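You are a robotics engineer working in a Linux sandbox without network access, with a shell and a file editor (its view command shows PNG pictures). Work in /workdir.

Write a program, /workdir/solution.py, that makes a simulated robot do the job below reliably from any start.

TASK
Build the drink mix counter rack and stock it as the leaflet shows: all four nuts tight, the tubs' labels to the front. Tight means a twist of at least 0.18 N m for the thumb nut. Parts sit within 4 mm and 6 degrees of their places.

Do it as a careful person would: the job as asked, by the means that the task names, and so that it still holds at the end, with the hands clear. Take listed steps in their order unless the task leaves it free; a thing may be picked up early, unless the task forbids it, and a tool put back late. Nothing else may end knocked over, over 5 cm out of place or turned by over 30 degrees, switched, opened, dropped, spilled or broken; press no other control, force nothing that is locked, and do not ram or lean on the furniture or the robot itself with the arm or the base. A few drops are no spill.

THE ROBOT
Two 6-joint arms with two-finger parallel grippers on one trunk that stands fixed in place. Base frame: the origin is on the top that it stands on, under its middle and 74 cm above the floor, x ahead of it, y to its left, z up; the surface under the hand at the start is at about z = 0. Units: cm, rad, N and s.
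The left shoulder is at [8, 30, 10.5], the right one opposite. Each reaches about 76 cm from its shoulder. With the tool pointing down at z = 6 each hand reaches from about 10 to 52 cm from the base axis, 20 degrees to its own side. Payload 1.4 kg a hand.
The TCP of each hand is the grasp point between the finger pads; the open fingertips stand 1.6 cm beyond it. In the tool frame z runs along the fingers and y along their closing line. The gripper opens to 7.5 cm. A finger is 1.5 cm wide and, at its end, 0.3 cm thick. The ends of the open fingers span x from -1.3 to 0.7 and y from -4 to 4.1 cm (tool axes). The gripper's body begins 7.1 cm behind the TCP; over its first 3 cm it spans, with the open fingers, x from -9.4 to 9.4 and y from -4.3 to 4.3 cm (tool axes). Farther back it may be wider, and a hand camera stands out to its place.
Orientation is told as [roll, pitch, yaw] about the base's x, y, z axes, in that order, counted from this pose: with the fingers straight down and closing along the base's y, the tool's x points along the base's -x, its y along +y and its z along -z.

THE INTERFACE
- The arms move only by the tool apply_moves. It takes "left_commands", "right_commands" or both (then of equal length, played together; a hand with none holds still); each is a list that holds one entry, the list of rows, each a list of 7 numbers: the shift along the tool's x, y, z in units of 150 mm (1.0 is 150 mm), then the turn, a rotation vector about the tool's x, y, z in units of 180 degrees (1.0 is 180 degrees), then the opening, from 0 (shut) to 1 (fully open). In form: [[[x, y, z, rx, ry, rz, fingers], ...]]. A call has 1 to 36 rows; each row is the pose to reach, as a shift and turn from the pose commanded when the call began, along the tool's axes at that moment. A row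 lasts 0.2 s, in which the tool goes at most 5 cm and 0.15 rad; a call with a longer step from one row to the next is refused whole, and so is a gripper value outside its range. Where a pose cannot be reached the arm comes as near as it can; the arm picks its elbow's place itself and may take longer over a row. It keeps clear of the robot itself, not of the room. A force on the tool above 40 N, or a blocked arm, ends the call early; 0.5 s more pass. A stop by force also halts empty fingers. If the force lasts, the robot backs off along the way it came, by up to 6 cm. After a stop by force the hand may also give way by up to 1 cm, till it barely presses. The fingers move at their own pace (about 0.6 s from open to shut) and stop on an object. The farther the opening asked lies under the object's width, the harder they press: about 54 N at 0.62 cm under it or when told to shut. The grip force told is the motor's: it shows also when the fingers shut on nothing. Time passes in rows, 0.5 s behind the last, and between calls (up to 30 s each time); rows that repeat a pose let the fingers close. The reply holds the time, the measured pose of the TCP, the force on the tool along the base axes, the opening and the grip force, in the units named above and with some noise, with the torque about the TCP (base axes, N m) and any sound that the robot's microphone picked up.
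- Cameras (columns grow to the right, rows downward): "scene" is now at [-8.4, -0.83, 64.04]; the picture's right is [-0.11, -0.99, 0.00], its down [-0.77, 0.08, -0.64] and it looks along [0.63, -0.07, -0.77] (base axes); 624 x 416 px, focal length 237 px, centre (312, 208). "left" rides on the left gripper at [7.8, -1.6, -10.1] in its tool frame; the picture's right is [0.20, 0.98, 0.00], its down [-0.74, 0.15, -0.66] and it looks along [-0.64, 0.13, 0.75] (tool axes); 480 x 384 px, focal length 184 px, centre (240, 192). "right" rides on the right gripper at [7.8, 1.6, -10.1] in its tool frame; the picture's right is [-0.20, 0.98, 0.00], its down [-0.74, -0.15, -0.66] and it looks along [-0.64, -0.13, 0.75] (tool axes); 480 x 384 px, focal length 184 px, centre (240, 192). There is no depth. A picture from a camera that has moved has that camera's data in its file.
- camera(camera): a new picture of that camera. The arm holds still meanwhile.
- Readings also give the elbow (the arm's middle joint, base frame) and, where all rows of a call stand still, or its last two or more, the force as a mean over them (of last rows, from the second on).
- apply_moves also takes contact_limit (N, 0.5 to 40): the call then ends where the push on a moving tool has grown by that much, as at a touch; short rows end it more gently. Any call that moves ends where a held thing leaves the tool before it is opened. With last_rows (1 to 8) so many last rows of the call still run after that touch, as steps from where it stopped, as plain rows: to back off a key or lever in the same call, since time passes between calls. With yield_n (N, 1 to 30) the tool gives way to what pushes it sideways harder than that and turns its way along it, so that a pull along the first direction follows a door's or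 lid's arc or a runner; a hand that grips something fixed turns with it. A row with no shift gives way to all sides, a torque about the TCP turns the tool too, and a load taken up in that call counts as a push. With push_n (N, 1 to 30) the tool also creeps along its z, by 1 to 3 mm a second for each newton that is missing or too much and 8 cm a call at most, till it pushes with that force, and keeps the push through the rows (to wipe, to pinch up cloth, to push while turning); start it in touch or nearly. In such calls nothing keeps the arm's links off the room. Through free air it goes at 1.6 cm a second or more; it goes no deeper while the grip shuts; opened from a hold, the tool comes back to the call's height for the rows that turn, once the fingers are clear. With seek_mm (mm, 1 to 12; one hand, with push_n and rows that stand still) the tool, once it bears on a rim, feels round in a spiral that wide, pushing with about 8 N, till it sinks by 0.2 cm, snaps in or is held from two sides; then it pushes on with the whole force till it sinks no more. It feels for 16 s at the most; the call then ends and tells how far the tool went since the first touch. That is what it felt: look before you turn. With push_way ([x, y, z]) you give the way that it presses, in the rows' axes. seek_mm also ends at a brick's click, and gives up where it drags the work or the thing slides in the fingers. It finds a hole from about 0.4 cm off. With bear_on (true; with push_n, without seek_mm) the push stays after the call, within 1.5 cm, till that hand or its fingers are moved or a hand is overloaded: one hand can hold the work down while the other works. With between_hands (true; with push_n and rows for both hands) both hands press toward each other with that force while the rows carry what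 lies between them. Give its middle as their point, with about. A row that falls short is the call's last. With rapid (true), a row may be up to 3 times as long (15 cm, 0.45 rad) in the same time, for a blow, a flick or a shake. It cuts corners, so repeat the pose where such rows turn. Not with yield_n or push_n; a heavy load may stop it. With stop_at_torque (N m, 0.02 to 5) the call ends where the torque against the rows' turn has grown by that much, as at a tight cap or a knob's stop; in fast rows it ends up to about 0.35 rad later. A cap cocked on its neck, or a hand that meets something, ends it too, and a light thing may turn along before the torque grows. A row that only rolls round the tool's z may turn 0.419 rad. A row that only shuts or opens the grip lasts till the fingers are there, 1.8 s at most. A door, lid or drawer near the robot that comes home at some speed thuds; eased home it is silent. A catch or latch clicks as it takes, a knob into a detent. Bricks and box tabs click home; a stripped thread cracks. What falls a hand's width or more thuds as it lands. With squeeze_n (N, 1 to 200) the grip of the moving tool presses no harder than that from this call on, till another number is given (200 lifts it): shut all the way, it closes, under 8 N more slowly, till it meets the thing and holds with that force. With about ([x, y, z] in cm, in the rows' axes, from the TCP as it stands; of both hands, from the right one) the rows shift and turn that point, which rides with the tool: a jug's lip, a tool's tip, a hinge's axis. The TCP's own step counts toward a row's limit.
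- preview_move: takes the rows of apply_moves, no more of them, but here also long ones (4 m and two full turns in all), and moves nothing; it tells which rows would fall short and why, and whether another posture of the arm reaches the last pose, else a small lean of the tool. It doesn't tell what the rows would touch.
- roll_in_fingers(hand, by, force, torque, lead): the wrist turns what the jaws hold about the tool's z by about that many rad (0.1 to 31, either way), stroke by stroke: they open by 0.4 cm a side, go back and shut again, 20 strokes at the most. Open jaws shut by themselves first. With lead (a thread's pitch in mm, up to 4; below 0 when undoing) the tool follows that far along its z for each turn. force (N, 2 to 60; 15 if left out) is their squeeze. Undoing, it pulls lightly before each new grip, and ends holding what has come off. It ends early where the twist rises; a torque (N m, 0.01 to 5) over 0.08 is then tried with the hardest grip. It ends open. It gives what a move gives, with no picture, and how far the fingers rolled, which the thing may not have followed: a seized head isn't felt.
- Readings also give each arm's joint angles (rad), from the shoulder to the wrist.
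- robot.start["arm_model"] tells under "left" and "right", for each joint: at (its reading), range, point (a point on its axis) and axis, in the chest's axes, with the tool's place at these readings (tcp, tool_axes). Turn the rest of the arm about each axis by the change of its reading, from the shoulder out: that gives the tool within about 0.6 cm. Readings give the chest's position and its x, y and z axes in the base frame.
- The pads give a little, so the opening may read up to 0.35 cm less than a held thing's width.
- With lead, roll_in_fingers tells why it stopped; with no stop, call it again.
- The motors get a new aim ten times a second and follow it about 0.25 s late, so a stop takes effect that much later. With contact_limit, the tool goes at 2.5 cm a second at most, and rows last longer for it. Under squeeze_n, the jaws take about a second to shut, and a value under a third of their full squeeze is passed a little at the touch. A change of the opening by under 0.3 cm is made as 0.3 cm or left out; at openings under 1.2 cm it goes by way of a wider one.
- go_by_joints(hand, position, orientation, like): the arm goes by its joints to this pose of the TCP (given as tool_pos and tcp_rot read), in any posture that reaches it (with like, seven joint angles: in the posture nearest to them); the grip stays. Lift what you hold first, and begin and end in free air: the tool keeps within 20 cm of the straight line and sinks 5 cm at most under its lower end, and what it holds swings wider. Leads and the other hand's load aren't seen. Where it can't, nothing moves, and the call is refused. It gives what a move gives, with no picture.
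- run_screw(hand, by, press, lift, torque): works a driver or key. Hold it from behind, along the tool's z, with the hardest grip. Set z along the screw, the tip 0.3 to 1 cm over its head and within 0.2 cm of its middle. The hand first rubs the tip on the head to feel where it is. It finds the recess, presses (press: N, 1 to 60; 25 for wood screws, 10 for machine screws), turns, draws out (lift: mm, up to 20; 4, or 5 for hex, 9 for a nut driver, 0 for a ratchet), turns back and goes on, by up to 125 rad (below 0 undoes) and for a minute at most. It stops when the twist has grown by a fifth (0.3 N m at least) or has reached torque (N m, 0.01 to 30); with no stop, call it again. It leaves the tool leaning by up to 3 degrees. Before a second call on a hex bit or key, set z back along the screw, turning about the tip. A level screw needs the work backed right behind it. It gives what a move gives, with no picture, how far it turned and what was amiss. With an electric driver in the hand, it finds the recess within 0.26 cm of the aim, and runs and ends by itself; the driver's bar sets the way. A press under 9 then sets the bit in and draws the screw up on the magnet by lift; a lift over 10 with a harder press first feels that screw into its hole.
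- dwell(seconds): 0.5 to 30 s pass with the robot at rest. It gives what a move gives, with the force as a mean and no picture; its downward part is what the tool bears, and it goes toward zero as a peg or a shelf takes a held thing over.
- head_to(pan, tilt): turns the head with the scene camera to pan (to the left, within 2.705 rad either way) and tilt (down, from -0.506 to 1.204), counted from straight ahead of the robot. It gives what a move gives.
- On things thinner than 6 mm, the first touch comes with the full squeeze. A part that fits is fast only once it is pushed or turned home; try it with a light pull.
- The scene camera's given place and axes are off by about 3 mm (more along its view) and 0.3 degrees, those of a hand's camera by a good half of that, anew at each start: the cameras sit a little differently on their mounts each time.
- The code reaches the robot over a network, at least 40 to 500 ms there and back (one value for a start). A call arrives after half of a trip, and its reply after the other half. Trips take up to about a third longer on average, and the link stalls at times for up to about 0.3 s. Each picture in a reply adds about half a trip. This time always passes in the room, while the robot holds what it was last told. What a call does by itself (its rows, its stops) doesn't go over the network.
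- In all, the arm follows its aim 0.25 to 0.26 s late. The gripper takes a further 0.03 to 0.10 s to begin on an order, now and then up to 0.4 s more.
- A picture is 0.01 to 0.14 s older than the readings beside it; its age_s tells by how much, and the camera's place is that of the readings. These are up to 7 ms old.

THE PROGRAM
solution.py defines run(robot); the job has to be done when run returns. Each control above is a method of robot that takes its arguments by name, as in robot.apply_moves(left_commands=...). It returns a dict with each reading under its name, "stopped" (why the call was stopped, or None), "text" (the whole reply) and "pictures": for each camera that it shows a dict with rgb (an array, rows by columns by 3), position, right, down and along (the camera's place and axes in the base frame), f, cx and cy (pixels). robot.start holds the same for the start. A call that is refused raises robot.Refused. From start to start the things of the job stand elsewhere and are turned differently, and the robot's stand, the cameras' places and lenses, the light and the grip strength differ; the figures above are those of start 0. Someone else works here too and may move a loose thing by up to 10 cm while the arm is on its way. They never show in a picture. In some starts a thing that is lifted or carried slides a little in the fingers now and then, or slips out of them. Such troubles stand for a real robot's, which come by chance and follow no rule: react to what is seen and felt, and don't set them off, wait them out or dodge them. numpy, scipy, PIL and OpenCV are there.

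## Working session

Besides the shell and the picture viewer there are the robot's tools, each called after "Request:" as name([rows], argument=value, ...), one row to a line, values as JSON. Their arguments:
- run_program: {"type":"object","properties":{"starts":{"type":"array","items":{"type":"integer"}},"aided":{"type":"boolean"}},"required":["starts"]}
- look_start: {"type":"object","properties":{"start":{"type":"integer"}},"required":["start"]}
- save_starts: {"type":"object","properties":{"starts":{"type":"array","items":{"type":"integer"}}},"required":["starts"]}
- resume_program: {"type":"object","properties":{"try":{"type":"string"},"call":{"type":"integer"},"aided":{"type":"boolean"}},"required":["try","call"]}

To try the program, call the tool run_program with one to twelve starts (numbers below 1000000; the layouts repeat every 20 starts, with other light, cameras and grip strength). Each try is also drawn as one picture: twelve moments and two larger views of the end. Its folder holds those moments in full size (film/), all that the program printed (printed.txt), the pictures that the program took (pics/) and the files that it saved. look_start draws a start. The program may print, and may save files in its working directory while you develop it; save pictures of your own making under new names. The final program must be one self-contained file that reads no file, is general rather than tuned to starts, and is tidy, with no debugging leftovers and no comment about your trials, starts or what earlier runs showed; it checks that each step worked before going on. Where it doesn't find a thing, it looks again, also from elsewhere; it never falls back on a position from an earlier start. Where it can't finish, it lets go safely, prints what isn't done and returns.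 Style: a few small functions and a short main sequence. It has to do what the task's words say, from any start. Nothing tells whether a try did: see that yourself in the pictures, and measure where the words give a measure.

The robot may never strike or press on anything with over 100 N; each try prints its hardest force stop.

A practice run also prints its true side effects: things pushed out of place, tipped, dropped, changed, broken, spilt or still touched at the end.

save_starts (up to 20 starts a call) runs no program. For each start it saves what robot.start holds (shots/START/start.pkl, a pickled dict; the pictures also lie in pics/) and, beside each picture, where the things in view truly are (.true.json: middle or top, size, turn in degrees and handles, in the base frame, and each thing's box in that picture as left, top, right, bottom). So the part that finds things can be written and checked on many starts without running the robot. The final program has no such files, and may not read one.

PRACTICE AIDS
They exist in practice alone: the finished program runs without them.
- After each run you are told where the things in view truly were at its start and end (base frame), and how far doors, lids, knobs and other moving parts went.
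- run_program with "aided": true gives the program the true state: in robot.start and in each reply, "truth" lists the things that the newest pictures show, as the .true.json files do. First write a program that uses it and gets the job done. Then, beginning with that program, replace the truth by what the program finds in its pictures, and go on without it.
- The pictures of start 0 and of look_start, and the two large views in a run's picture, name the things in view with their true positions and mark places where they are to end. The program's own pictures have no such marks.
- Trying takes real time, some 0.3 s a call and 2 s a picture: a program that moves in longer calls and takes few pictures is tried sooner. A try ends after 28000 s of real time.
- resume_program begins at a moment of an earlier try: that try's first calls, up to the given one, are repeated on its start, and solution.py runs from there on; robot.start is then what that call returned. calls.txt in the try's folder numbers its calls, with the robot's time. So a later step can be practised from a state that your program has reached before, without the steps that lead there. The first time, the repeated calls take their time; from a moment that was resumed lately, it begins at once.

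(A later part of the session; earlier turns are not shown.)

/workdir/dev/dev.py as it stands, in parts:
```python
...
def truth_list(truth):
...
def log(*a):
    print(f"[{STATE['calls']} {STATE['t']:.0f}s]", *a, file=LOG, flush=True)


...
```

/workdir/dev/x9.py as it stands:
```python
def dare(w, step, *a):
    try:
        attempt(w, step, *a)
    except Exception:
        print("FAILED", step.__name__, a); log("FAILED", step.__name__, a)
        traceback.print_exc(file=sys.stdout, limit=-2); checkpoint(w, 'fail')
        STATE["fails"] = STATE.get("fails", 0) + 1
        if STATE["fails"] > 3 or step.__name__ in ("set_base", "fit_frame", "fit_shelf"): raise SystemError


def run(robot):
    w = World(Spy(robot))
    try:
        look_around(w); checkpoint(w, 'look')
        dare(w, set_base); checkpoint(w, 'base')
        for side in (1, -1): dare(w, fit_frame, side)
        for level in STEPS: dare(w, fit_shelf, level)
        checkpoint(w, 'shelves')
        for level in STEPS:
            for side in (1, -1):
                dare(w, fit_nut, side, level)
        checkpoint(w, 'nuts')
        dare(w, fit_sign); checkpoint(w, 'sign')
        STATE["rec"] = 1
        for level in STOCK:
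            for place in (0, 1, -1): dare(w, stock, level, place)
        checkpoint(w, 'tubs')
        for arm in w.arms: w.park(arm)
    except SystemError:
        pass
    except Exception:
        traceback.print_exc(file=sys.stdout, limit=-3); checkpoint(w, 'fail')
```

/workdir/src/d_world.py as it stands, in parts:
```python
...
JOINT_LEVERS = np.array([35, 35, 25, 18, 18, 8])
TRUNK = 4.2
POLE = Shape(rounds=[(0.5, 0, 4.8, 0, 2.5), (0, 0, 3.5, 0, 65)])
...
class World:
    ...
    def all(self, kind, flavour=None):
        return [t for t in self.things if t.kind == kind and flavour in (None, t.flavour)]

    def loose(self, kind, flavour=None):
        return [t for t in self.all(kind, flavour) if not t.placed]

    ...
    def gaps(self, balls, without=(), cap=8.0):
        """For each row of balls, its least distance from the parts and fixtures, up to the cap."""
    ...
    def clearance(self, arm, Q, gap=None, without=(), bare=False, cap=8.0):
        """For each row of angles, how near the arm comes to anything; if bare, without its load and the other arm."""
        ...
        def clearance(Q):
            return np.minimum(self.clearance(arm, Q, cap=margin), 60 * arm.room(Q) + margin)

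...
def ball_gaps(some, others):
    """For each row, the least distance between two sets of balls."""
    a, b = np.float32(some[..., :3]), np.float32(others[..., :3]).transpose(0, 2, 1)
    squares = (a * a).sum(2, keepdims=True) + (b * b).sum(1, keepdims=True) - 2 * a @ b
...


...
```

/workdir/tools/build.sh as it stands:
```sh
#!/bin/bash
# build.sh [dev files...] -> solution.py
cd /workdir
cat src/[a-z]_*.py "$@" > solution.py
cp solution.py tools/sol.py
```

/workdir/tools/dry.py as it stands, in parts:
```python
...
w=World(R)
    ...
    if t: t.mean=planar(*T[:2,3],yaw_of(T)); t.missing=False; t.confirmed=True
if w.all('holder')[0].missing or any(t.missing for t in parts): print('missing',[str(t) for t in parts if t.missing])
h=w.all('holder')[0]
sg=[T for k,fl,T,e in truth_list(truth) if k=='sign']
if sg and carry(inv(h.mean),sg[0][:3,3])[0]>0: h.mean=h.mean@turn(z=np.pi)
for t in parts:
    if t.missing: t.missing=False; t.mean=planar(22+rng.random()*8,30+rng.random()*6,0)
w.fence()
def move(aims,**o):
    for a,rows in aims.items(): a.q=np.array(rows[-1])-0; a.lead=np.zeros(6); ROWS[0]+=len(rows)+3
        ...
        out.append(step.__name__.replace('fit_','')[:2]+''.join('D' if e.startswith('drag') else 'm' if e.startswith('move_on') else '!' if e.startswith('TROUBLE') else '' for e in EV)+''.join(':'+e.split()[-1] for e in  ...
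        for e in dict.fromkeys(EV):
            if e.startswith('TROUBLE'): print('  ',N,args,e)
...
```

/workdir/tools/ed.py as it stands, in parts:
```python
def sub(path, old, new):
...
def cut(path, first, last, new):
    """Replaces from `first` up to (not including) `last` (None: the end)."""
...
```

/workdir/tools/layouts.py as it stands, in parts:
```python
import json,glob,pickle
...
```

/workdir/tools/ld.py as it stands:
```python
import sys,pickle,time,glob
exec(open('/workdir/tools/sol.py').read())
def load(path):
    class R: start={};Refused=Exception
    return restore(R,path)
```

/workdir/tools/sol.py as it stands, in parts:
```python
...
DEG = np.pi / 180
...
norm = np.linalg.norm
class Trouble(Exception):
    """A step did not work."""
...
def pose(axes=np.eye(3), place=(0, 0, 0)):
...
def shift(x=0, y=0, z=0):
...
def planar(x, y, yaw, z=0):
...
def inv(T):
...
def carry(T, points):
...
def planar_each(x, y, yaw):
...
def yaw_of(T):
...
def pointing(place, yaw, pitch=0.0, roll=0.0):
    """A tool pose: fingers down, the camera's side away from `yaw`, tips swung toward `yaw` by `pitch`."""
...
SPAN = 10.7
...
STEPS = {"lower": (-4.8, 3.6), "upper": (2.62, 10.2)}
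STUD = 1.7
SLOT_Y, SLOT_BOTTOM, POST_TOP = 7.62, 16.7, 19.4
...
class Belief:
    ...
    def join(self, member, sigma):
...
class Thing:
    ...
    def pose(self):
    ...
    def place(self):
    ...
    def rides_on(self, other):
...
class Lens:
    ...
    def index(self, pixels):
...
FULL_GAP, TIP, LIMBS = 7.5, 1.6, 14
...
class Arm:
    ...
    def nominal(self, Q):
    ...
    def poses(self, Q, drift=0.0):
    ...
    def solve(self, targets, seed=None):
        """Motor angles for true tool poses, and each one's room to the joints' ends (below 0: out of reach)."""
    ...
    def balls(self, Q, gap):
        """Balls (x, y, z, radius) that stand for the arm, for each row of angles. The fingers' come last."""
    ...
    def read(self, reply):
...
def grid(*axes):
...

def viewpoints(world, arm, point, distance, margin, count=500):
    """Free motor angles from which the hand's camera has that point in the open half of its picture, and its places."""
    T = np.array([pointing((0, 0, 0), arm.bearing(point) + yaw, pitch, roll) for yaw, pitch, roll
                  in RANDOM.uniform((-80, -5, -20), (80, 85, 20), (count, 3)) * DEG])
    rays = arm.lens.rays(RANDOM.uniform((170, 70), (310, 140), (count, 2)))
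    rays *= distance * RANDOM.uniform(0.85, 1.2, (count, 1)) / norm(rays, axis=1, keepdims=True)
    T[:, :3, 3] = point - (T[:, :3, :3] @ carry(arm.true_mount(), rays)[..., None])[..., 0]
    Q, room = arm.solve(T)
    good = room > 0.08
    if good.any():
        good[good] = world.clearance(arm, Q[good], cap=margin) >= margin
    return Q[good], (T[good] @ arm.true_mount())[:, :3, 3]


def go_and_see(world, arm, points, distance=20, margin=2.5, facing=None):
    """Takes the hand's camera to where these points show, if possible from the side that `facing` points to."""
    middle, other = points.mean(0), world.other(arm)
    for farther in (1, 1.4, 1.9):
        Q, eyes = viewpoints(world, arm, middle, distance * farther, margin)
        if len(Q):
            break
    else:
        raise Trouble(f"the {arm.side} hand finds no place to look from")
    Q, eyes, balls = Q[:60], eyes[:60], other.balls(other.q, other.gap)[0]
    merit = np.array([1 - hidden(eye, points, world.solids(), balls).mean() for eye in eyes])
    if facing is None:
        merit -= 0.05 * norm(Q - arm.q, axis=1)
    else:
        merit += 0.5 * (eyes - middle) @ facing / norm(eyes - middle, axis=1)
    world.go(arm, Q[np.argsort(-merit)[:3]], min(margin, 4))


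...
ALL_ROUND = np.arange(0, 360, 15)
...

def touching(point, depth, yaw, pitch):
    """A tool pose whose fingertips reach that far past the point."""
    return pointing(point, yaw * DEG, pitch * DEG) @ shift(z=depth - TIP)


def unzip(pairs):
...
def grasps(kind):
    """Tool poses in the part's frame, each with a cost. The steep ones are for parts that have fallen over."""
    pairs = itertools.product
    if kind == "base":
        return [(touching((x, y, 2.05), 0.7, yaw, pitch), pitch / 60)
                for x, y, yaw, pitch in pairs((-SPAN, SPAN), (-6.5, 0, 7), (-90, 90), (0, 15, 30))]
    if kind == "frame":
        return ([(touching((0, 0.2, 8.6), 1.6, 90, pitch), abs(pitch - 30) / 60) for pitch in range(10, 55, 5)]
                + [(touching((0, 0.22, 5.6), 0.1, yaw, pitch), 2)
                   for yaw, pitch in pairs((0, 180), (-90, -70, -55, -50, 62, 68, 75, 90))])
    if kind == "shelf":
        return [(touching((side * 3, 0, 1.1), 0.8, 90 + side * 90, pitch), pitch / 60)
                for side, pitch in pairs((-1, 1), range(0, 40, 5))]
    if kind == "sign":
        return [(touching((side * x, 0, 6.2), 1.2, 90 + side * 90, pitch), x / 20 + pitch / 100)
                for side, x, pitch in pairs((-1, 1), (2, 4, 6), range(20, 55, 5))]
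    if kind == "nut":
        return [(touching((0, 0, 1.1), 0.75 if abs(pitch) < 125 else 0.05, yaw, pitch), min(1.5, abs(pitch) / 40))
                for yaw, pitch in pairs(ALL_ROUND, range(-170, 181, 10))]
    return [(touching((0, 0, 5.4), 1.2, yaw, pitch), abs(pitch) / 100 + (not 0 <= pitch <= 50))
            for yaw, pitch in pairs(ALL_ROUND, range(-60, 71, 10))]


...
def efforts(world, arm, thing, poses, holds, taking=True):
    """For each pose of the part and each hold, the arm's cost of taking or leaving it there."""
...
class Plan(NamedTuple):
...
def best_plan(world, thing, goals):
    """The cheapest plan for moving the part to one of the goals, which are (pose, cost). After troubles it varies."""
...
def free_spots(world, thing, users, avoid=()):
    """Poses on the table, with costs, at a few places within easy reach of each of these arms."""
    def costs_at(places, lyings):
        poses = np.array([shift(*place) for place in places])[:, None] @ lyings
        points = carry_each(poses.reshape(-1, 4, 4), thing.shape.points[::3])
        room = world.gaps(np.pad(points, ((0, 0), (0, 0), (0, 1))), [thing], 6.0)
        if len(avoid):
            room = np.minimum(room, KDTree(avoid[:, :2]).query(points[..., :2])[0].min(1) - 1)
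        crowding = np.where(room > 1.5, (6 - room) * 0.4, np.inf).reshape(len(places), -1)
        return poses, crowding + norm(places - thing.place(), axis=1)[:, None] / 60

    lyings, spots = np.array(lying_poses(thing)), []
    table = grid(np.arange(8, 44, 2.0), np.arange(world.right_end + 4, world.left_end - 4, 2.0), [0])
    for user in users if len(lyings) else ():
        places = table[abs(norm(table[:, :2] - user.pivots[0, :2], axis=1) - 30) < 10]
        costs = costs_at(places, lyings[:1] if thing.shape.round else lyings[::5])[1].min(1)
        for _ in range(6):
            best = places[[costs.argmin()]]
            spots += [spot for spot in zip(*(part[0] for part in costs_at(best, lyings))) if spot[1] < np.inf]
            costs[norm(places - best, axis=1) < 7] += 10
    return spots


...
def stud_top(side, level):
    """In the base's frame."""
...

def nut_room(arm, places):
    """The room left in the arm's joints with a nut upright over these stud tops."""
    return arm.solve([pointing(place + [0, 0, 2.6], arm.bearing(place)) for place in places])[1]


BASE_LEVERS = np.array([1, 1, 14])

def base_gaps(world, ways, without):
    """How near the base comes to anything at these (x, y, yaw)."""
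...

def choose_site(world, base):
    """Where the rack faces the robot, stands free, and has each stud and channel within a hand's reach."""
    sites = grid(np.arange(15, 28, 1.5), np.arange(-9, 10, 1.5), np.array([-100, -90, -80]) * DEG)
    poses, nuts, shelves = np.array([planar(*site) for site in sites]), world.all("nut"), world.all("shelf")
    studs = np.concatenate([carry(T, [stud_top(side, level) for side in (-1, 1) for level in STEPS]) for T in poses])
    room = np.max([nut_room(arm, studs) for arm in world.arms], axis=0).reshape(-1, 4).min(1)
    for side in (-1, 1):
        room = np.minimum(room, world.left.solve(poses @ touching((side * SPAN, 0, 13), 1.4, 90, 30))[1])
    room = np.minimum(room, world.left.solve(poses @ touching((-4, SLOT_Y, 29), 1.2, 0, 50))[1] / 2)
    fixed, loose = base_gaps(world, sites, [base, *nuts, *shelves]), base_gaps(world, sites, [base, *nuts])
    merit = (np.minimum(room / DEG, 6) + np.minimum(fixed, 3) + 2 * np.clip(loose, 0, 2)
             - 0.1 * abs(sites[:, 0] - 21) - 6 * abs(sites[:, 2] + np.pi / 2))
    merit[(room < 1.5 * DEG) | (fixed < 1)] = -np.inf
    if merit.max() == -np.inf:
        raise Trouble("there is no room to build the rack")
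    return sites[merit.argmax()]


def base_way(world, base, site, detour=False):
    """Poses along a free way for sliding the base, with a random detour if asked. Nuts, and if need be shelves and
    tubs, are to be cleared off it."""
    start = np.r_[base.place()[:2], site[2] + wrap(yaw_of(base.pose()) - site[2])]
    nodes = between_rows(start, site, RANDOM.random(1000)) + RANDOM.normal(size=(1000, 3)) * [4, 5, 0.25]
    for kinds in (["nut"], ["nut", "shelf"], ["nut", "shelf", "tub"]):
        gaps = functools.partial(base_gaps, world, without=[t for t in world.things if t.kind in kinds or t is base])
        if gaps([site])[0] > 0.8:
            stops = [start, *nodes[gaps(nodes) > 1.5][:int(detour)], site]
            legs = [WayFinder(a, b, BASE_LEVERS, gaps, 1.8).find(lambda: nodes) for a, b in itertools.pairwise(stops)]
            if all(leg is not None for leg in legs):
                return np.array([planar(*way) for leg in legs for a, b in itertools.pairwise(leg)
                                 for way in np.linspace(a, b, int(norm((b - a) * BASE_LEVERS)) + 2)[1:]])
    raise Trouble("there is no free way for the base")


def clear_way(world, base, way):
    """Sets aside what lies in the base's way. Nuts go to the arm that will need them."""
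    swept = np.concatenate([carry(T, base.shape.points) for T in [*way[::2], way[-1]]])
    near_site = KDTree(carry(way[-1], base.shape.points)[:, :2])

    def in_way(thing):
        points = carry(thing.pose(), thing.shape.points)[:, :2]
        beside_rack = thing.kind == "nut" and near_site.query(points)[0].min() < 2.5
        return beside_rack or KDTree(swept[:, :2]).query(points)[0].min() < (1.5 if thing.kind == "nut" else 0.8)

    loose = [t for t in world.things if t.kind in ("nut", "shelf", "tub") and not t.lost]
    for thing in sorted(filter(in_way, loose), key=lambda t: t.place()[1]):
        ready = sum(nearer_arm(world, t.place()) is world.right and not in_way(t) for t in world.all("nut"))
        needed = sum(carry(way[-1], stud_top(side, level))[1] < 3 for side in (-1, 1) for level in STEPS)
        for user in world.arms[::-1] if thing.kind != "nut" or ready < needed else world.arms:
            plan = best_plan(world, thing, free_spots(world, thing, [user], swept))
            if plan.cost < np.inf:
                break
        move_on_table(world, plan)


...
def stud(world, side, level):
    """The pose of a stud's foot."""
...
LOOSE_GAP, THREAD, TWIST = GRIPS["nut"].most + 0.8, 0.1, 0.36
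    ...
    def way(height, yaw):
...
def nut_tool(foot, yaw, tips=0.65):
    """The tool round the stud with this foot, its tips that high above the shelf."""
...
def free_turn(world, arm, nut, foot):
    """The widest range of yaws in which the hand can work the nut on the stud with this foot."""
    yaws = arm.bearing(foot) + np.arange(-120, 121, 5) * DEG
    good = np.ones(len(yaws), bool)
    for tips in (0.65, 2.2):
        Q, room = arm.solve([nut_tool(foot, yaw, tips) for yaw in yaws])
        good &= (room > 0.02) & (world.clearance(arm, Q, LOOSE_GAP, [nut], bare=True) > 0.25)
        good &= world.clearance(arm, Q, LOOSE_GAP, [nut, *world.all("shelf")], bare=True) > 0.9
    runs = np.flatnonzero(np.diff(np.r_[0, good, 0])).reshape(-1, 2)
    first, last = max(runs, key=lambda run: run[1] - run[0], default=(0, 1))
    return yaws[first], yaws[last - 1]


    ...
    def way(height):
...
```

```bash
cd /workdir && python3 - <<'EOF'
exec(open('/workdir/tools/ed.py').read())
cut('tools/dry.py',"if w.all('holder')[0].missing","for t in parts:\n    if t.missing: t.missing=False","""h=w.all('holder')[0]
sg=[T for k,fl,T,e in truth_list(truth) if k=='sign'][0]
fr=min([T for k,fl,T,e in truth_list(truth) if k=='frame'],key=lambda T:norm(T[:3,3]-sg[:3,3]))
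h.mean=planar(*fr[:2,3],yaw_of(fr)); h.missing=False
if carry(inv(h.mean),sg[:3,3])[0]>0: print('holder flipped?')
if any(t.missing for t in parts): print('missing',[str(t) for t in parts if t.missing])
""")
EOF
cat > tools/dryall.sh <<'EOF'
#!/bin/bash
cd /workdir; export OMP_NUM_THREADS=1 OPENBLAS_NUM_THREADS=1
echo ${@:-$(seq 0 19)} | tr ' ' '\n' | xargs -P 2 -I{} sh -c 'timeout 280 python3 tools/dry.py {} 2>&1 | grep -v ^checkpoint | tail -n 8 | cut -c1-220'
EOF
chmod +x tools/dryall.sh; tools/dryall.sh
```

```text
1 cpu 27 rows 804s [18. -1.] -89 semmD fr fr sh sh nu:85 nu:25 nu:55 nu:60 si st st stm st stm stm
0 cpu 27 rows 826s [19. -3.] -88 semmmD fr fr sh sh nu:80 nu:30 nu:45 nu:60 si st st stm st st stm
missing ['lemon tub']
3 cpu 23 rows 822s [19. -1.] -90 semmmD fr fr sh sh nu:85 nu:85 nu:55 nu:55 si st st st st st stm
2 cpu 26 rows 850s [18. -1.] -92 semmmDD fr fr sh sh nu:50 nu:35 nu:60 nu:55 si st st stm st st stm
4 cpu 25 rows 779s [18. -5.] -99 semmmD fr fr sh sh nu:50 nu:105 nu:60 nu:55 si st st st st st st
  FAIL 5 fit_nut [1, 'lower'] neither hand can turn a nut
5 cpu 24 rows 453s [17.  3.] -79 semmmDDD fr fr sh shm
  FAIL 6 fit_nut [-1, 'upper'] neither hand can take a nut to its place
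6 cpu 22 rows 414s [21.  4.] -90 semmD fr fr sh sh nu:95 nu:75 nu:60
  FAIL 8 set_base [] neither hand can take a nut to its place
8 cpu 5 rows 27s [ 27. -14.] -84 
7 cpu 35 rows 842s [19. -2.] -90 semmD fr fr sh sh nu:85 nu:30 nu:55 nu:55 si st stm stm stm stm st
  FAIL 10 set_base [] neither hand can take a shelf to its place
10 cpu 7 rows 41s [25. 14.] 9 
9 cpu 23 rows 820s [19.  0.] -89 semmmD fr fr sh sh nu:85 nu:45 nu:55 nu:55 si st st st st st st
   11 ['lower'] TROUBLE fit_shelf the left arm finds no free way
  FAIL 11 fit_nut [1, 'lower'] neither hand can turn a nut
11 cpu 12 rows 370s [18.  2.] -90 semmmD fr fr sh!m sh
  FAIL 12 fit_nut [-1, 'upper'] neither hand can take a nut to its place
12 cpu 21 rows 412s [21. -2.] -91 semmD fr fr sh sh nu:80 nu:80 nu:50
13 cpu 21 rows 812s [21.  5.] -91 semmmDD fr fr sh sh nu:85 nu:75 nu:60 nu:45 si st st st st st st
missing ['lemon tub']
   14 [1] TROUBLE fit_frame the right hand finds no place to look from
  FAIL 14 fit_nut [1, 'lower'] neither hand can turn a nut
14 cpu 11 rows 363s [18.  1.] -91 semmmmD fr! fr sh sh
  FAIL 15 fit_nut [1, 'lower'] neither hand can turn a nut
15 cpu 12 rows 351s [18. -2.] -100 semmmmD fr fr sh sh
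16 cpu 24 rows 801s [21. -1.] -91 semmD fr fr sh sh nu:80 nu:85 nu:50 nu:55 si st st stm st st stm
17 cpu 30 rows 851s [18.  0.] -89 semmmmD fr fr sh sh nu:30 nu:25 nu:60 nu:60 si st st stm st st stm
18 cpu 26 rows 836s [21. -1.] -89 semmD fr fr sh sh nu:80 nu:95 nu:50 nu:55 si st st stm st st st
19 cpu 28 rows 837s [20.  3.] -92 semmmDD fr fr sh sh nu:50 nu:80 nu:60 nu:50 si st st stm st stm st
```

```bash
cd /workdir && cat > tools/t31.py <<'EOF'
exec(open('/workdir/tools/ld.py').read())
w=load('/tmp/dry/state_dry12.pkl')
base=w.all('base')[0]
print([(str(t),t.place().round()) for t in w.all('nut')])
keep=[t for t in w.things if t.rides_on(base) and t.kind!='nut']
w.things=keep; w.fixtures=w.fixtures[:3]
def prof(arm,side,level):
    foot=stud(w,side,level)[:3,3]; yaws=np.arange(-180,180,5)*DEG
    s=''
    r=[];c=[];c2=[];c3=[]
    for tips in (.65,2.2):
        Q,room=arm.solve([nut_tool(foot,y,tips) for y in yaws]); r.append(room)
        c.append(w.clearance(arm,Q,LOOSE_GAP,[],bare=True)); c2.append(w.clearance(arm,Q,LOOSE_GAP,w.all('shelf'),bare=True)); c3.append(w.clearance(arm,Q,LOOSE_GAP,w.things,bare=True))
    r,c,c2,c3=(np.min(x,0) for x in (r,c,c2,c3))
    return ''.join('.' if r[i]<.02 else 'P' if c3[i]<.25 else 's' if c[i]<.25 and c2[i]>.25 else 'F' if c2[i]<.25 else 'p' if c3[i]<.9 else 'f' if c2[i]<.9 else '#' for i in range(len(yaws)))
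print(' '*24+''.join(f'{a:<6d}' for a in range(-180,180,30)))
for x,y in ((17,0),(19,0),(21,0),(23,0),(25,0)):
    base.mean=planar(x,y,-90*DEG)
    for level in STEPS:
        for side,arm in ((1,w.right),(-1,w.left)):
            print(f'{x} {y} {level} {side:2d} {arm.side:6s}   ',prof(arm,side,level))
EOF
python3 tools/t31.py
```

```text
[('nut', array([17.,  9.,  5.])), ('nut', array([ 24., -13.,  12.])), ('nut', array([ 16., -13.,   5.])), ('nut', array([ 8.,  4., -0.]))]
                        -180  -150  -120  -90   -60   -30   0     30    60    90    120   150   
17 0 lower  1 right     PPPPP.....................FPPPPPPPPsssFFFFFFFFFFFssssfffpPPPPPPPPPPPPPPP
17 0 lower -1 left      PPPPPPPPPPPPPPPPpfffssssFFFFFFFFFFFssPPPPPPPFF.....................pPPPP
17 0 upper  1 right     #.....................FFFFFFFFFFFFFFfFFFFFFFFFFFFFFFFFfffff#############
17 0 upper -1 left      ##############fffffFFFFFFFFFFFFFFFFFfFFFFFFFFFFFFF.....................#
19 0 lower  1 right     ####.....................FFFFFFFFFFsssFFFFFFFFFFFssssfff###ppPPPpppPPPpp
19 0 lower -1 left      #ppPPppppPPpp####fffssssFFFFFFFFFFFsssFFFFFFFFF.....................####
19 0 upper  1 right     ......................FFFFFFFFFFFFFFfFFFFFFFFFFFFFFFFFfffff#############
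19 0 upper -1 left      ##############fffffFFFFFFFFFFFFFFFFFfFFFFFFFFFFFFF......................
21 0 lower  1 right     ###.....................FFFFFFFFFFFsssFFFFFFFFFFFssssfff################
21 0 lower -1 left      #################fffssssFFFFFFFFFFFsssFFFFFFFFFF......................##
21 0 upper  1 right     .....................FFFFFFFFFFFFFFFfFFFFFFFFFFFFFFFFFfffff############.
21 0 upper -1 left      .#############fffffFFFFFFFFFFFFFFFFFfFFFFFFFFFFFFFF.....................
23 0 lower  1 right     ##.....................sFFFFFFFFFFFsssFFFFFFFFFFFssssfff################
23 0 lower -1 left      #################fffssssFFFFFFFFFFFsssFFFFFFFFFFF.....................##
23 0 upper  1 right     .....................FFFFFFFFFFFFFFFfFFFFFFFFFFFFFFFFFfffff############.
23 0 upper -1 left      ..############fffffFFFFFFFFFFFFFFFFFfFFFFFFFFFFFFFFF....................
25 0 lower  1 right     #.....................fsFFFFFFFFFFFsssFFFFFFFFFFFssssfff################
25 0 lower -1 left      #################fffssssFFFFFFFFFFFsssFFFFFFFFFFFs.....................#
25 0 upper  1 right     ....................FFFFFFFFFFFFFFFFfFFFFFFFFFFFFFFFFFfffff###########..
25 0 upper -1 left      ..############fffffFFFFFFFFFFFFFFFFFfFFFFFFFFFFFFFFF....................
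```

```bash
cd /workdir && cat > tools/t31.py <<'EOF'
exec(open('/workdir/tools/ld.py').read())
def prof(w,arm,side,level):
    foot=stud(w,side,level)[:3,3]; yaws=np.arange(-180,180,5)*DEG
    out=[]
    for tips in (.65,2.2):
        Q,room=arm.solve([nut_tool(foot,y,tips) for y in yaws])
        whole=arm.balls(Q,LOOSE_GAP); balls,T=whole[:,3:],arm.poses(Q)
        as_read = balls[..., :2] + (arm.nominal(Q) - T)[:, None, :2, 3]
        tr=(np.hypot(*as_read.T) - balls.T[3]).min(0) - TRUNK
        se=ball_gaps(whole[:, LIMBS - 3::2], whole[:, :5]) - 2.6
        fx=w.gaps(balls,w.things); nuts=w.all('nut')
        out.append([room,tr,se,fx,w.gaps(balls,nuts),w.gaps(balls,nuts+w.all('shelf'))])
    r,tr,se,fx,c,c2=np.min(out,0)
    return ''.join('.' if r[i]<.02 else 'F' if c2[i]<.25 and fx[i]>.25 else 's' if c[i]<.25 and fx[i]>.25 else 'T' if tr[i]<-.5 else 'X' if fx[i]<.25 else 't' if tr[i]<.25 else 'S' if se[i]<.25 else 'f' if c2[i]<.9 else '#' for i in range(len(yaws)))
print(' '*19+''.join(f'{a:<6d}' for a in range(-180,180,30)))
for n in (5,11,15):
    w=load(f'/tmp/dry/state_dry{n}.pkl'); b=w.all('base')[0]; h=w.all('holder')[0]
    print(n,b.place(),yaw_of(b.pose())/DEG,'holder',h.place(),yaw_of(h.pose())/DEG)
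    for side in (1,-1):
        for arm in w.arms: print(f'lower {side:2d} {arm.side:6s}   ',prof(w,arm,side,'lower'))
EOF
python3 tools/t31.py
```

```text
                   -180  -150  -120  -90   -60   -30   0     30    60    90    120   150   
5 [16.75  3.35  0.  ] -79.47539992308367 holder [36.5 14.3 -0. ] -85.00598091938693
lower  1 left      TTTTTTTTTTTTttt####fffffffFFFFFFFFFFFsssFFF.......................ttTTTT
lower  1 right     ttt#......................FFFFFFFFFFFsssFFFFFFFFFFFFssssffttTTTTTTTTTTTT
lower -1 left      TTTTTTTTTTTTTTTTTTttffssssFFFFFFFFFFFsssFFFFF....................#ttTTTT
lower -1 right     TTTTTT.......................FFFFFFFFsssFFF......................TTTTTTT
11 [18.29  1.8   0.  ] -90.04788563330446 holder [41.4 15.3  0. ] -106.00002020067983
lower  1 left      TTTTTTTTTTTTtttt#ffffffsFFFFFFFFFFFsssFFFFFF.......................TTTTT
lower  1 right     ####.....................FFFFFFFFFFsssFFFFFFFFFFFssssfff#############t##
lower -1 left      #################fffssssFFFFFFFFFFFsssFFFFFFFFFF....................##f#
lower -1 right     TTTT........................FFFFFFFsssFFFFFFF................###tttttTTT
15 [18.02 -1.51  0.  ] -100.04780822914334 holder [36.1 16.8  0. ] -119.00000000128462
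lower  1 left      TTTTTTTTTTTTTTtttffffsFFFFFFFFFFFsssFFFFFFFF.......................TTTTT
lower  1 right     ttt##....................FFFFFFFFsssFFFFFFFFFFFssssfff######t###ttttTTTt
lower -1 left      ###############fffssssFFFFFFFFFFFsssFFFFFFFFFFFs.....................###
lower -1 right     ####.......................FFFFFFsssFFFFFFFFFFFsffffff##################
```

```bash
cd /workdir && cat > tools/t32.py <<'EOF'
exec(open('/workdir/tools/ld.py').read())
for n,kind in ((8,'nut'),(10,'shelf')):
    w=load(f'/tmp/dry/state_dry{n}.pkl'); base=w.all('base')[0]
    print(n,[(str(t),t.place()[:2].round().tolist(),round(yaw_of(t.pose())/DEG)) for t in w.things if t.kind in('nut','shelf','base','holder')], w.right_end,w.left_end)
    site=choose_site(w,base); way=base_way(w,base,site); print(site)
    swept=np.concatenate([carry(T, base.shape.points) for T in [*way[::2], way[-1]]])
    for t in w.all(kind):
        h,c=unzip(grasps(kind))
        print(t.place(),[int(np.isfinite(efforts(w,a,t,[t.pose()],h)).sum()) for a in w.arms],[len(free_spots(w,t,[a],swept)) for a in w.arms],[round(best_plan(w,t,free_spots(w,t,[a],swept)).cost,2) for a in w.arms])
EOF
python3 tools/t32.py
```

```text
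8 [('base', [27.0, -14.0], -84), ('holder', [37.0, 14.0], -89), ('shelf', [27.0, -33.0], 4), ('shelf', [24.0, -43.0], 5), ('nut', [14.0, 20.0], -107), ('nut', [13.0, 6.0], -107), ('nut', [8.0, 2.0], -73), ('nut', [40.0, -10.0], 105)] -49.9 41
[18.   -6.   -1.75]
[13.5 20.2  0. ] [13, 20] [144, 93] [np.float64(1.69), np.float64(4.5)]
[12.9  5.9  0. ] [61, 65] [144, 93] [np.float64(1.47), np.float64(3.7)]
[7.5 1.8 0. ] [0, 0] [144, 93] [inf, inf]
[39.99 -9.9  -0.  ] [13, 20] [144, 111] [np.float64(2.35), np.float64(3.05)]
10 [('base', [25.0, 14.0], 9), ('holder', [41.0, 42.0], -98), ('shelf', [20.0, -6.0], 5), ('shelf', [14.0, 49.0], 0), ('nut', [17.0, 42.0], -58), ('nut', [22.0, 38.0], -121), ('nut', [27.0, 37.0], 77), ('nut', [26.0, 30.0], -107)] -22.8 53.94939395745617
[21.   -1.5  -1.57]
[19.7 -6.   0. ] [13, 7] [0, 0] [inf, inf]
[14.01 49.22 -0.  ] [11, 0] [36, 0] [np.float64(2.36), inf]
```

```bash
cd /workdir && ls shots/10/pics runs/008_start110/ | head -30; python3 tools/mont.py /tmp/m.png 2 1.2 shots/10/pics/*scene.png shots/6/pics/*scene.png shots/13/pics/*scene.png shots/8/pics/*scene.png
```

```text
runs/008_start110/:
calls.txt
film
film.png
log.pkl
pics
printed.txt
solution.py

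shots/10/pics:
000_left.json
000_left.png
000_left.true.json
000_right.json
000_right.png
000_right.true.json
000_scene.json
000_scene.png
000_scene.true.json
```

View /tmp/m.png

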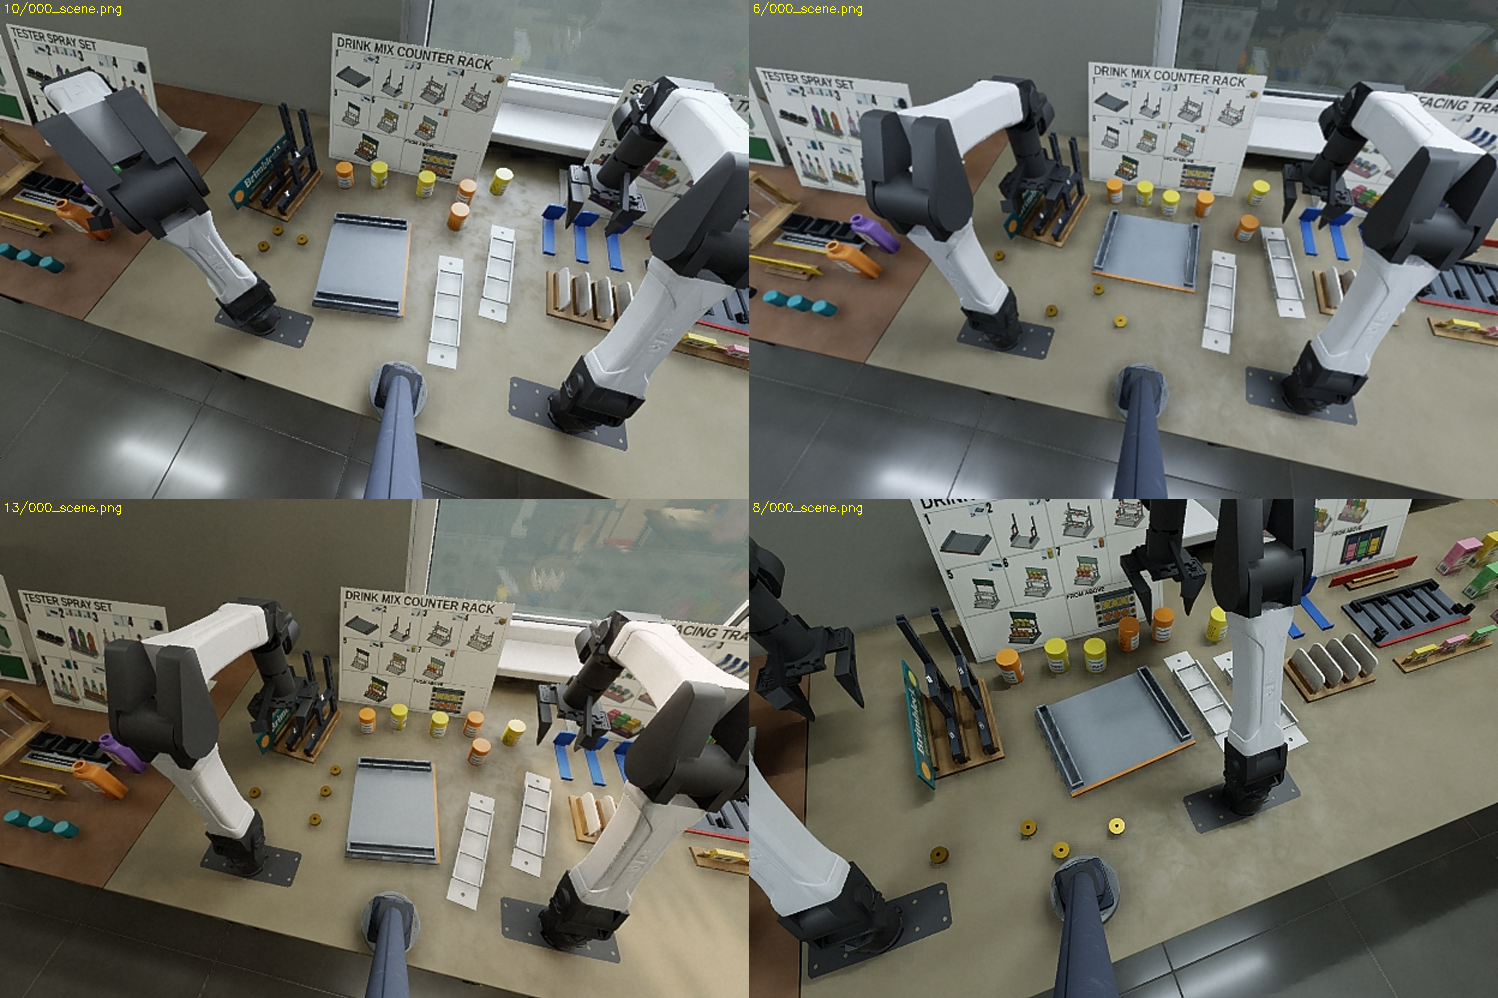

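```bash
cd /workdir && cat > tools/t33.py <<'EOF'
exec(open('/workdir/tools/ld.py').read())
w=load('/tmp/dry/state_dry8.pkl'); nut=w.all('nut')[2]; p=nut.place()
for arm in w.arms:
    G=grid(range(-180,180,10),range(-40,50,10),(-20,-10,0,10,20))
    T=np.array([pointing(p+[0,0,1.1],*g*DEG)@shift(z=.75-TIP) for g in G])
    Q,room=arm.solve(T); ok=room>0; Q,G,room=Q[ok],G[ok],room[ok]
    whole=arm.balls(Q,3.75); balls,T=whole[:,3:],arm.poses(Q)
    as_read = balls[..., :2] + (arm.nominal(Q) - T)[:, None, :2, 3]
    trs=(np.hypot(*as_read.T) - balls.T[3]); tr=trs.min(0) - TRUNK
    fx=w.gaps(balls,w.things); tb=(balls[...,2]-balls[...,3]).min(1)
    m=np.minimum(tr,fx)
    for roll in (0,10,20):
        for i in [i for i in np.argsort(-m) if abs(G[i,2])==roll and tb[i]>-.1][:4]: print(arm.side,G[i],f'room {room[i]:.2f} trunk {tr[i]:.2f} ball {trs[:,i].argmin()+3} fix {fx[i]:.2f} table {tb[i]:.2f}')
EOF
python3 tools/t33.py; python3 tools/layouts.py 2>/dev/null | head -0; python3 - <<'EOF'
import json,glob,numpy as np
for n in range(20):
    t=json.load(open(glob.glob(f'/workdir/shots/{n}/pics/*scene*.true.json')[0]))['things']
    r=sorted((round(float(np.hypot(*e['centre'][:2])),1),e['centre'][:2]) for e in t if 'nut' in e['name'])
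    print(n,r[0],end='; ')
EOF
```

```text
left [ 30. -30.   0.] room 0.44 trunk -0.63 ball 34 fix 1.36 table 0.26
left [ 40. -30.   0.] room 0.22 trunk -0.91 ball 36 fix 1.01 table 0.26
left [ 20. -30.   0.] room 0.61 trunk -0.99 ball 34 fix 1.31 table 0.26
left [ 40. -20.   0.] room 0.14 trunk -1.28 ball 33 fix 0.58 table 0.27
left [ 10. -30.  10.] room 0.61 trunk 0.24 ball 36 fix 1.76 table -0.09
left [ 20. -30.  10.] room 0.62 trunk -0.12 ball 36 fix 1.73 table -0.09
left [  0. -30.  10.] room 0.51 trunk -0.25 ball 34 fix 1.10 table -0.09
left [ 20. -20.  10.] room 0.54 trunk -0.26 ball 36 fix 0.86 table -0.08
right [-10. -30.   0.] room 0.59 trunk 0.13 ball 34 fix 1.05 table 0.26
right [-20. -30.   0.] room 0.58 trunk -0.08 ball 59 fix 0.73 table 0.26
right [  0. -30.   0.] room 0.62 trunk -0.17 ball 34 fix 1.41 table 0.26
right [-20. -20.   0.] room 0.65 trunk -0.37 ball 33 fix 0.77 table 0.27
right [ 10. -30. -10.] room 0.33 trunk 1.15 ball 34 fix 1.77 table -0.09
right [  0. -30. -10.] room 0.44 trunk 0.77 ball 59 fix 1.41 table -0.09
right [  0. -20. -10.] room 0.48 trunk 0.74 ball 34 fix 1.45 table -0.08
right [ 20. -30. -10.] room 0.24 trunk 0.54 ball 34 fix 1.71 table -0.09
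0 (18.1, [18.0, 2.3]); 1 (11.2, [11.2, -0.6]); 2 (18.8, [18.2, 4.6]); 3 (13.0, [12.9, -1.8]); 4 (15.6, [12.9, 8.7]); 5 (8.5, [7.0, 4.9]); 6 (14.8, [13.3, 6.5]); 7 (18.7, [18.4, 3.5]); 8 (7.7, [7.5, 1.8]); 9 (18.1, [14.6, 10.7]); 10 (40.0, [26.3, 30.1]); 11 (14.6, [14.0, 4.0]); 12 (20.1, [17.9, 9.1]); 13 (25.9, [16.8, 19.7]); 14 (15.3, [15.3, 0.5]); 15 (10.2, [8.1, 6.2]); 16 (18.2, [14.1, 11.5]); 17 (18.7, [16.2, -9.3]); 18 (14.3, [13.7, -4.1]); 19 (19.7, [17.3, 9.5]); 
```

```bash
cd /workdir && cat > /tmp/e4.py <<'EOF'
exec(open('/workdir/tools/ed.py').read())
sub('d','TRUNK = 4.2','TRUNK = 4.0')
sub('f','''def touching(point, depth, yaw, pitch):
    """A tool pose whose fingertips reach that far past the point."""
    return pointing(point, yaw * DEG, pitch * DEG) @ shift(z=depth - TIP)''','''def touching(point, depth, *degrees):
    """A tool pose with this yaw, pitch and roll, whose fingertips reach that far past the point."""
    return pointing(point, *np.radians(degrees)) @ shift(z=depth - TIP)''')
sub('f','''        return [(touching((0, 0, 1.1), 0.75 if abs(pitch) < 125 else 0.05, yaw, pitch), min(1.5, abs(pitch) / 40))
                for yaw, pitch in pairs(ALL_ROUND, range(-170, 181, 10))]''','''        return ([(touching((0, 0, 1.1), 0.75 if abs(pitch) < 125 else 0.05, yaw, pitch), min(1.5, abs(pitch) / 40))
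                 for yaw, pitch in pairs(ALL_ROUND, range(-170, 181, 10))]
                + [(touching((0, 0, 1.1), 0.55, *angles), 1.8) for angles in pairs(ALL_ROUND, (-30, -20), (-10, 10))])''')
sub('f','''    for farther in (1, 1.4, 1.9):
        Q, eyes = viewpoints(world, arm, middle, distance * farther, margin)''','''    for farther, share, count in ((1, 1, 500), (1.4, 1, 800), (1.2, 0.6, 2000), (1.9, 0.6, 2000)):
        Q, eyes = viewpoints(world, arm, middle, distance * farther, margin * share, count)''')
sub('f','margin, count=500):','margin, count):')
sub('f','crowding = np.where(room > 1.5, (6 - room) * 0.4, np.inf)','crowding = np.where(room > 0.9, (6 - room) * 0.4 + 2 * (room < 1.5), np.inf)')
sub('f','''        places = table[abs(norm(table[:, :2] - user.pivots[0, :2], axis=1) - 30) < 10]
        costs = costs_at(places, lyings[:1] if thing.shape.round else lyings[::5])[1].min(1)''','''        places = table[abs(norm(table[:, :2] - user.pivots[0, :2], axis=1) - 30) < 10]
        costs = costs_at(places, lyings[:1] if thing.shape.round else lyings[:12])[1].min(1)''')
cut('g','def nut_room(','BASE_LEVERS','')
cut('g','def choose_site(','def base_way','''def turning_room(world, sites, side, level):
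    """For each site of the rack, through how many degrees a hand could turn the nut on that stud."""
    yaws = np.arange(-170, -5, 10) if level == "lower" else np.arange(-155, -20, 10)
    tools = np.array([touching(stud_top(side, level), 0, yaw, 0) for yaw in yaws])
    counts = []
    for arm in world.arms:
        Q, room = arm.solve(sites[:, None] @ tools)
        good = room > 0.04
        if good.any():
            good[good] = world.clearance(arm, Q[good], 3.4, world.things, bare=True, cap=1.0) > 0.35
        counts.append(good.reshape(len(sites), -1).sum(1))
    return 10 * np.max(counts, axis=0)


def choose_site(world, base):
    """Where the rack faces the robot, stands free, and has each stud, channel and slot within a hand's reach."""
    def reach_of(holds):
        return world.left.solve(poses[:, None] @ holds)[1].reshape(len(poses), -1).max(1) / DEG

    sites = grid(np.arange(15, 27, 1.0), np.arange(-9, 10, 1.5), np.array([-100, -90, -80]) * DEG)
    fixed = base_gaps(world, sites, [t for t in world.things if t.kind in ("base", "nut", "shelf")])
    sites, fixed = sites[fixed > 1], fixed[fixed > 1]
    if not len(sites):
        raise Trouble("there is no room to build the rack")
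    poses = planar_each(*sites.T)
    turning = np.min([turning_room(world, poses, side, level) for side in (-1, 1) for level in STEPS], axis=0)
    reach = np.min([reach_of([touching((side * SPAN, 0, 13), 1.4, 90, pitch) for pitch in (30, 40)]) for side in (-1, 1)]
                   + [reach_of([touching((-4, SLOT_Y, 29), 1.2, 0, 50)]) / 2], axis=0)
    spared = sum(base_gaps(world, sites, [t for t in world.things if t is not shelf]) > 1.3 for shelf in world.all("shelf"))
    merit = (np.minimum(turning / 8, 7.5) - 10 * (turning < 40) + np.minimum(reach, 6) - 10 * (reach < 1.5)
             + np.minimum(fixed, 3) + 2.5 * spared - 0.1 * abs(sites[:, 0] - 21) - 6 * abs(sites[:, 2] + np.pi / 2))
    log("   plan site", sites[merit.argmax()] / [1, 1, DEG], turning[merit.argmax()], reach[merit.argmax()].round(), fixed[merit.argmax()].round(1))
    return sites[merit.argmax()]


''')
sub('g','''        beside_rack = thing.kind == "nut" and near_site.query(points)[0].min() < 2.5
''','''        x, y, _ = carry(inv(way[-1]), thing.place())
        beside_rack = thing.kind == "nut" and abs(x) < 17.5 and y < 15
''')
sub('g','''    near_site = KDTree(carry(way[-1], base.shape.points)[:, :2])
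''','')
sub('i','''        good &= (room > 0.02) & (world.clearance(arm, Q, LOOSE_GAP, [nut], bare=True) > 0.25)
        good &= world.clearance(arm, Q, LOOSE_GAP, [nut, *world.all("shelf")], bare=True) > 0.9
''','''        good &= (room > 0.02) & (world.clearance(arm, Q, LOOSE_GAP, [nut], bare=True) > 0.25)
        good &= world.gaps(arm.balls(Q, LOOSE_GAP)[:, 3:], [t for t in world.things if t.kind != "frame"]) > 0.9
''')
sub('tools/dry.py',"        for e in dict.fromkeys(EV):","        out[-1]+=''.join(e[e.index(']')+1:] for e in EV if 'plan site' in e)\n        for e in dict.fromkeys(EV):")
EOF
python3 /tmp/e4.py; tools/build.sh dev/dev.py dev/x9.py; tools/dryall.sh
```

```text
0 cpu 24 rows 823s [19. -3.] -88 semmmD 70 8.0 3.6 fr fr sh sh nu:80 nu:40 nu:50 nu:65 si st st stm st st stm
1 cpu 27 rows 834s [18. -1.] -89 semmD 70 10.0 3.0 fr fr sh sh nu:95 nu:90 nu:55 nu:60 si st st stm st stm stm
2 cpu 23 rows 843s [18. -1.] -92 semmmDD 60 10.0 3.0 fr fr sh sh nu:90 nu:65 nu:60 nu:55 si st st stm st st stm
missing ['lemon tub']
3 cpu 24 rows 836s [20. -2.] -90 semmmD 60 8.0 3.1 fr fr sh sh nu:80 nu:90 nu:50 nu:60 si st st st st st stm
  FAIL 5 fit_nut [1, 'upper'] the right hand cannot reach that far
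5 cpu 17 rows 628s [19. -6.] -100 semmmDmDDD 60 11.0 1.4 fr fr sh sh nu:95 nu:55
4 cpu 22 rows 791s [20. -6.] -99 semmmD 60 8.0 2.7 fr fr sh sh nu:90 nu:100 nu:55 nu:50 si st st st st st st
6 cpu 22 rows 739s [21.  3.] -90 semmD 60 7.0 4.7 fr fr sh sh nu:95 nu:75 nu:55 nu:45 si st st st st st st
7 cpu 34 rows 876s [20. -3.] -90 semmD 60 7.0 3.2 fr fr sh sh nu:80 nu:95 nu:50 nu:60 si st stm stm stm stm stm
8 cpu 22 rows 787s [19. -6.] -100 semmmD 60 13.0 1.8 fr fr sh sh nu:95 nu:100 nu:60 nu:70 si st st st st st stm
9 cpu 24 rows 788s [19. -1.] -89 semmmD 60 8.0 3.3 fr fr sh sh nu:85 nu:90 nu:55 nu:60 si st st st st st st
10 cpu 26 rows 807s [21.  1.] -88 semDD 60 8.0 6.0 fr fr sh sh nu:85 nu:80 nu:50 nu:55 si st stm stm st st st
11 cpu 21 rows 804s [18.  2.] -90 semmmD 70 9.0 2.6 fr fr sh sh nu:90 nu:85 nu:60 nu:55 si st st st st st stm
  FAIL 12 fit_nut [-1, 'upper'] neither hand can take a nut to its place
12 cpu 22 rows 423s [21. -4.] -92 semmD 60 10.0 4.7 fr fr sh sh nu:80 nu:95 nu:50
13 cpu 22 rows 806s [21.  5.] -91 semmmDD 60 7.0 3.3 fr fr sh sh nu:90 nu:75 nu:60 nu:45 si st st st st st st
missing ['lemon tub']
14 cpu 23 rows 827s [19. -0.] -91 semmmmD 70 9.0 2.8 fr fr sh sh nu:90 nu:85 nu:55 nu:55 si st st st st st stm
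15 cpu 26 rows 863s [21. -3.] -90 semmmmD 60 6.0 2.2 fr fr sh sh nu:75 nu:95 nu:50 nu:55 si st st stm st st stm
16 cpu 24 rows 811s [21. -3.] -91 semmD 60 8.0 3.7 fr fr sh sh nu:80 nu:95 nu:50 nu:55 si st st stm st st stm
17 cpu 24 rows 854s [18.  0.] -89 semmmmD 70 9.0 2.9 fr fr sh sh nu:55 nu:90 nu:60 nu:60 si st st stm st st stm
18 cpu 22 rows 788s [21. -3.] -89 semmD 60 7.0 4.7 fr fr sh sh nu:75 nu:95 nu:45 nu:60 si st st stm st st st
19 cpu 25 rows 843s [21. -2.] -92 semmDmD 60 7.0 6.0 fr fr sh sh nu:80 nu:95 nu:50 nu:50 si st st stm st st st
```

```bash
cd /workdir && export OMP_NUM_THREADS=1; python3 tools/dry.py 5 v | tail -n 22 | cut -c1-150 | head -12; cat > tools/t34.py <<'EOF'
exec(open('/workdir/tools/ld.py').read())
w=load('/tmp/dry/state_dry12.pkl'); nut=w.loose('nut')[0]; print(nut.place(), stud(w,-1,'upper')[:3,3])
h,c=unzip(grasps('nut'))
goals=[(shift(*stud(w,-1,'upper')[:3,3])@planar(0,0,y*DEG,STUD-.8),0) for y in ALL_ROUND]
print([int(np.isfinite(efforts(w,a,nut,[nut.pose()],h)).sum()) for a in w.arms],[int(np.isfinite(efforts(w,a,nut,[goals[0][0]],h,False)).sum()) for a in w.arms])
sp=free_spots(w,nut,w.arms)
for T,cost in sp[::24]: print(T[:2,3],round(cost,1),[int(np.isfinite(efforts(w,a,nut,[T],h)).sum()) for a in w.arms])
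print([(str(t),t.place()[:2].round().tolist()) for t in w.things if not t.parent])
EOF
python3 tools/t34.py
```

```text
18    hover [-0.    0.    0.35] [-0.    0.    0.35 -0.    0.   -0.  ]
18    down  [ 0.  -0.  -0.9] [ 0.  -0.  -0.9  0.  -0.   0. ]
18 let_go right nut@[ 19.95 -17.01  12.  ] base@[18.98 -5.97  0.  ]
18    end   [-0.  0.  0.  0.  0.  0.] True
18    plan turn right 55
18 TROUBLE fit_nut the right hand cannot reach that far
18 recover
18 TROUBLE fit_nut the right hand cannot reach that far
18 recover
18 TROUBLE fit_nut the right hand cannot reach that far
18 recover
18 TROUBLE fit_nut the right hand cannot reach that far
[ 7.99  4.13 -0.  ] [24.23  7.   11.2 ]
[0, 0] [109, 39]
[22.  16.1] 0.3 [87, 27]
[26.  32.1] 0.6 [94, 3]
[38.   6.1] 0.6 [78, 45]
[32.  36.1] 0.7 [62, 0]
[40.  36.1] 0.8 [39, 0]
[26.  22.1] 0.9 [103, 13]
[38.  -7.9] 0.5 [24, 77]
[ 26.  -23.9] 0.6 [2, 103]
[ 38.  -15.9] 0.6 [13, 114]
[ 34.  -23.9] 0.6 [4, 134]
[ 26.  -31.9] 0.7 [1, 153]
[ 34.  -31.9] 0.7 [0, 170]
[('base', [21.0, -4.0]), ('holder', [43.0, 21.0]), ('lemon tub', [49.0, -2.0]), ('orange tub', [48.0, 6.0]), ('lemon tub', [47.0, -11.0]), ('orange tub', [47.0, -19.0]), ('lemon tub', [53.0, -34.0]), ('orange tub', [50.0, -26.0]), ('nut', [8.0, 4.0])]
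```

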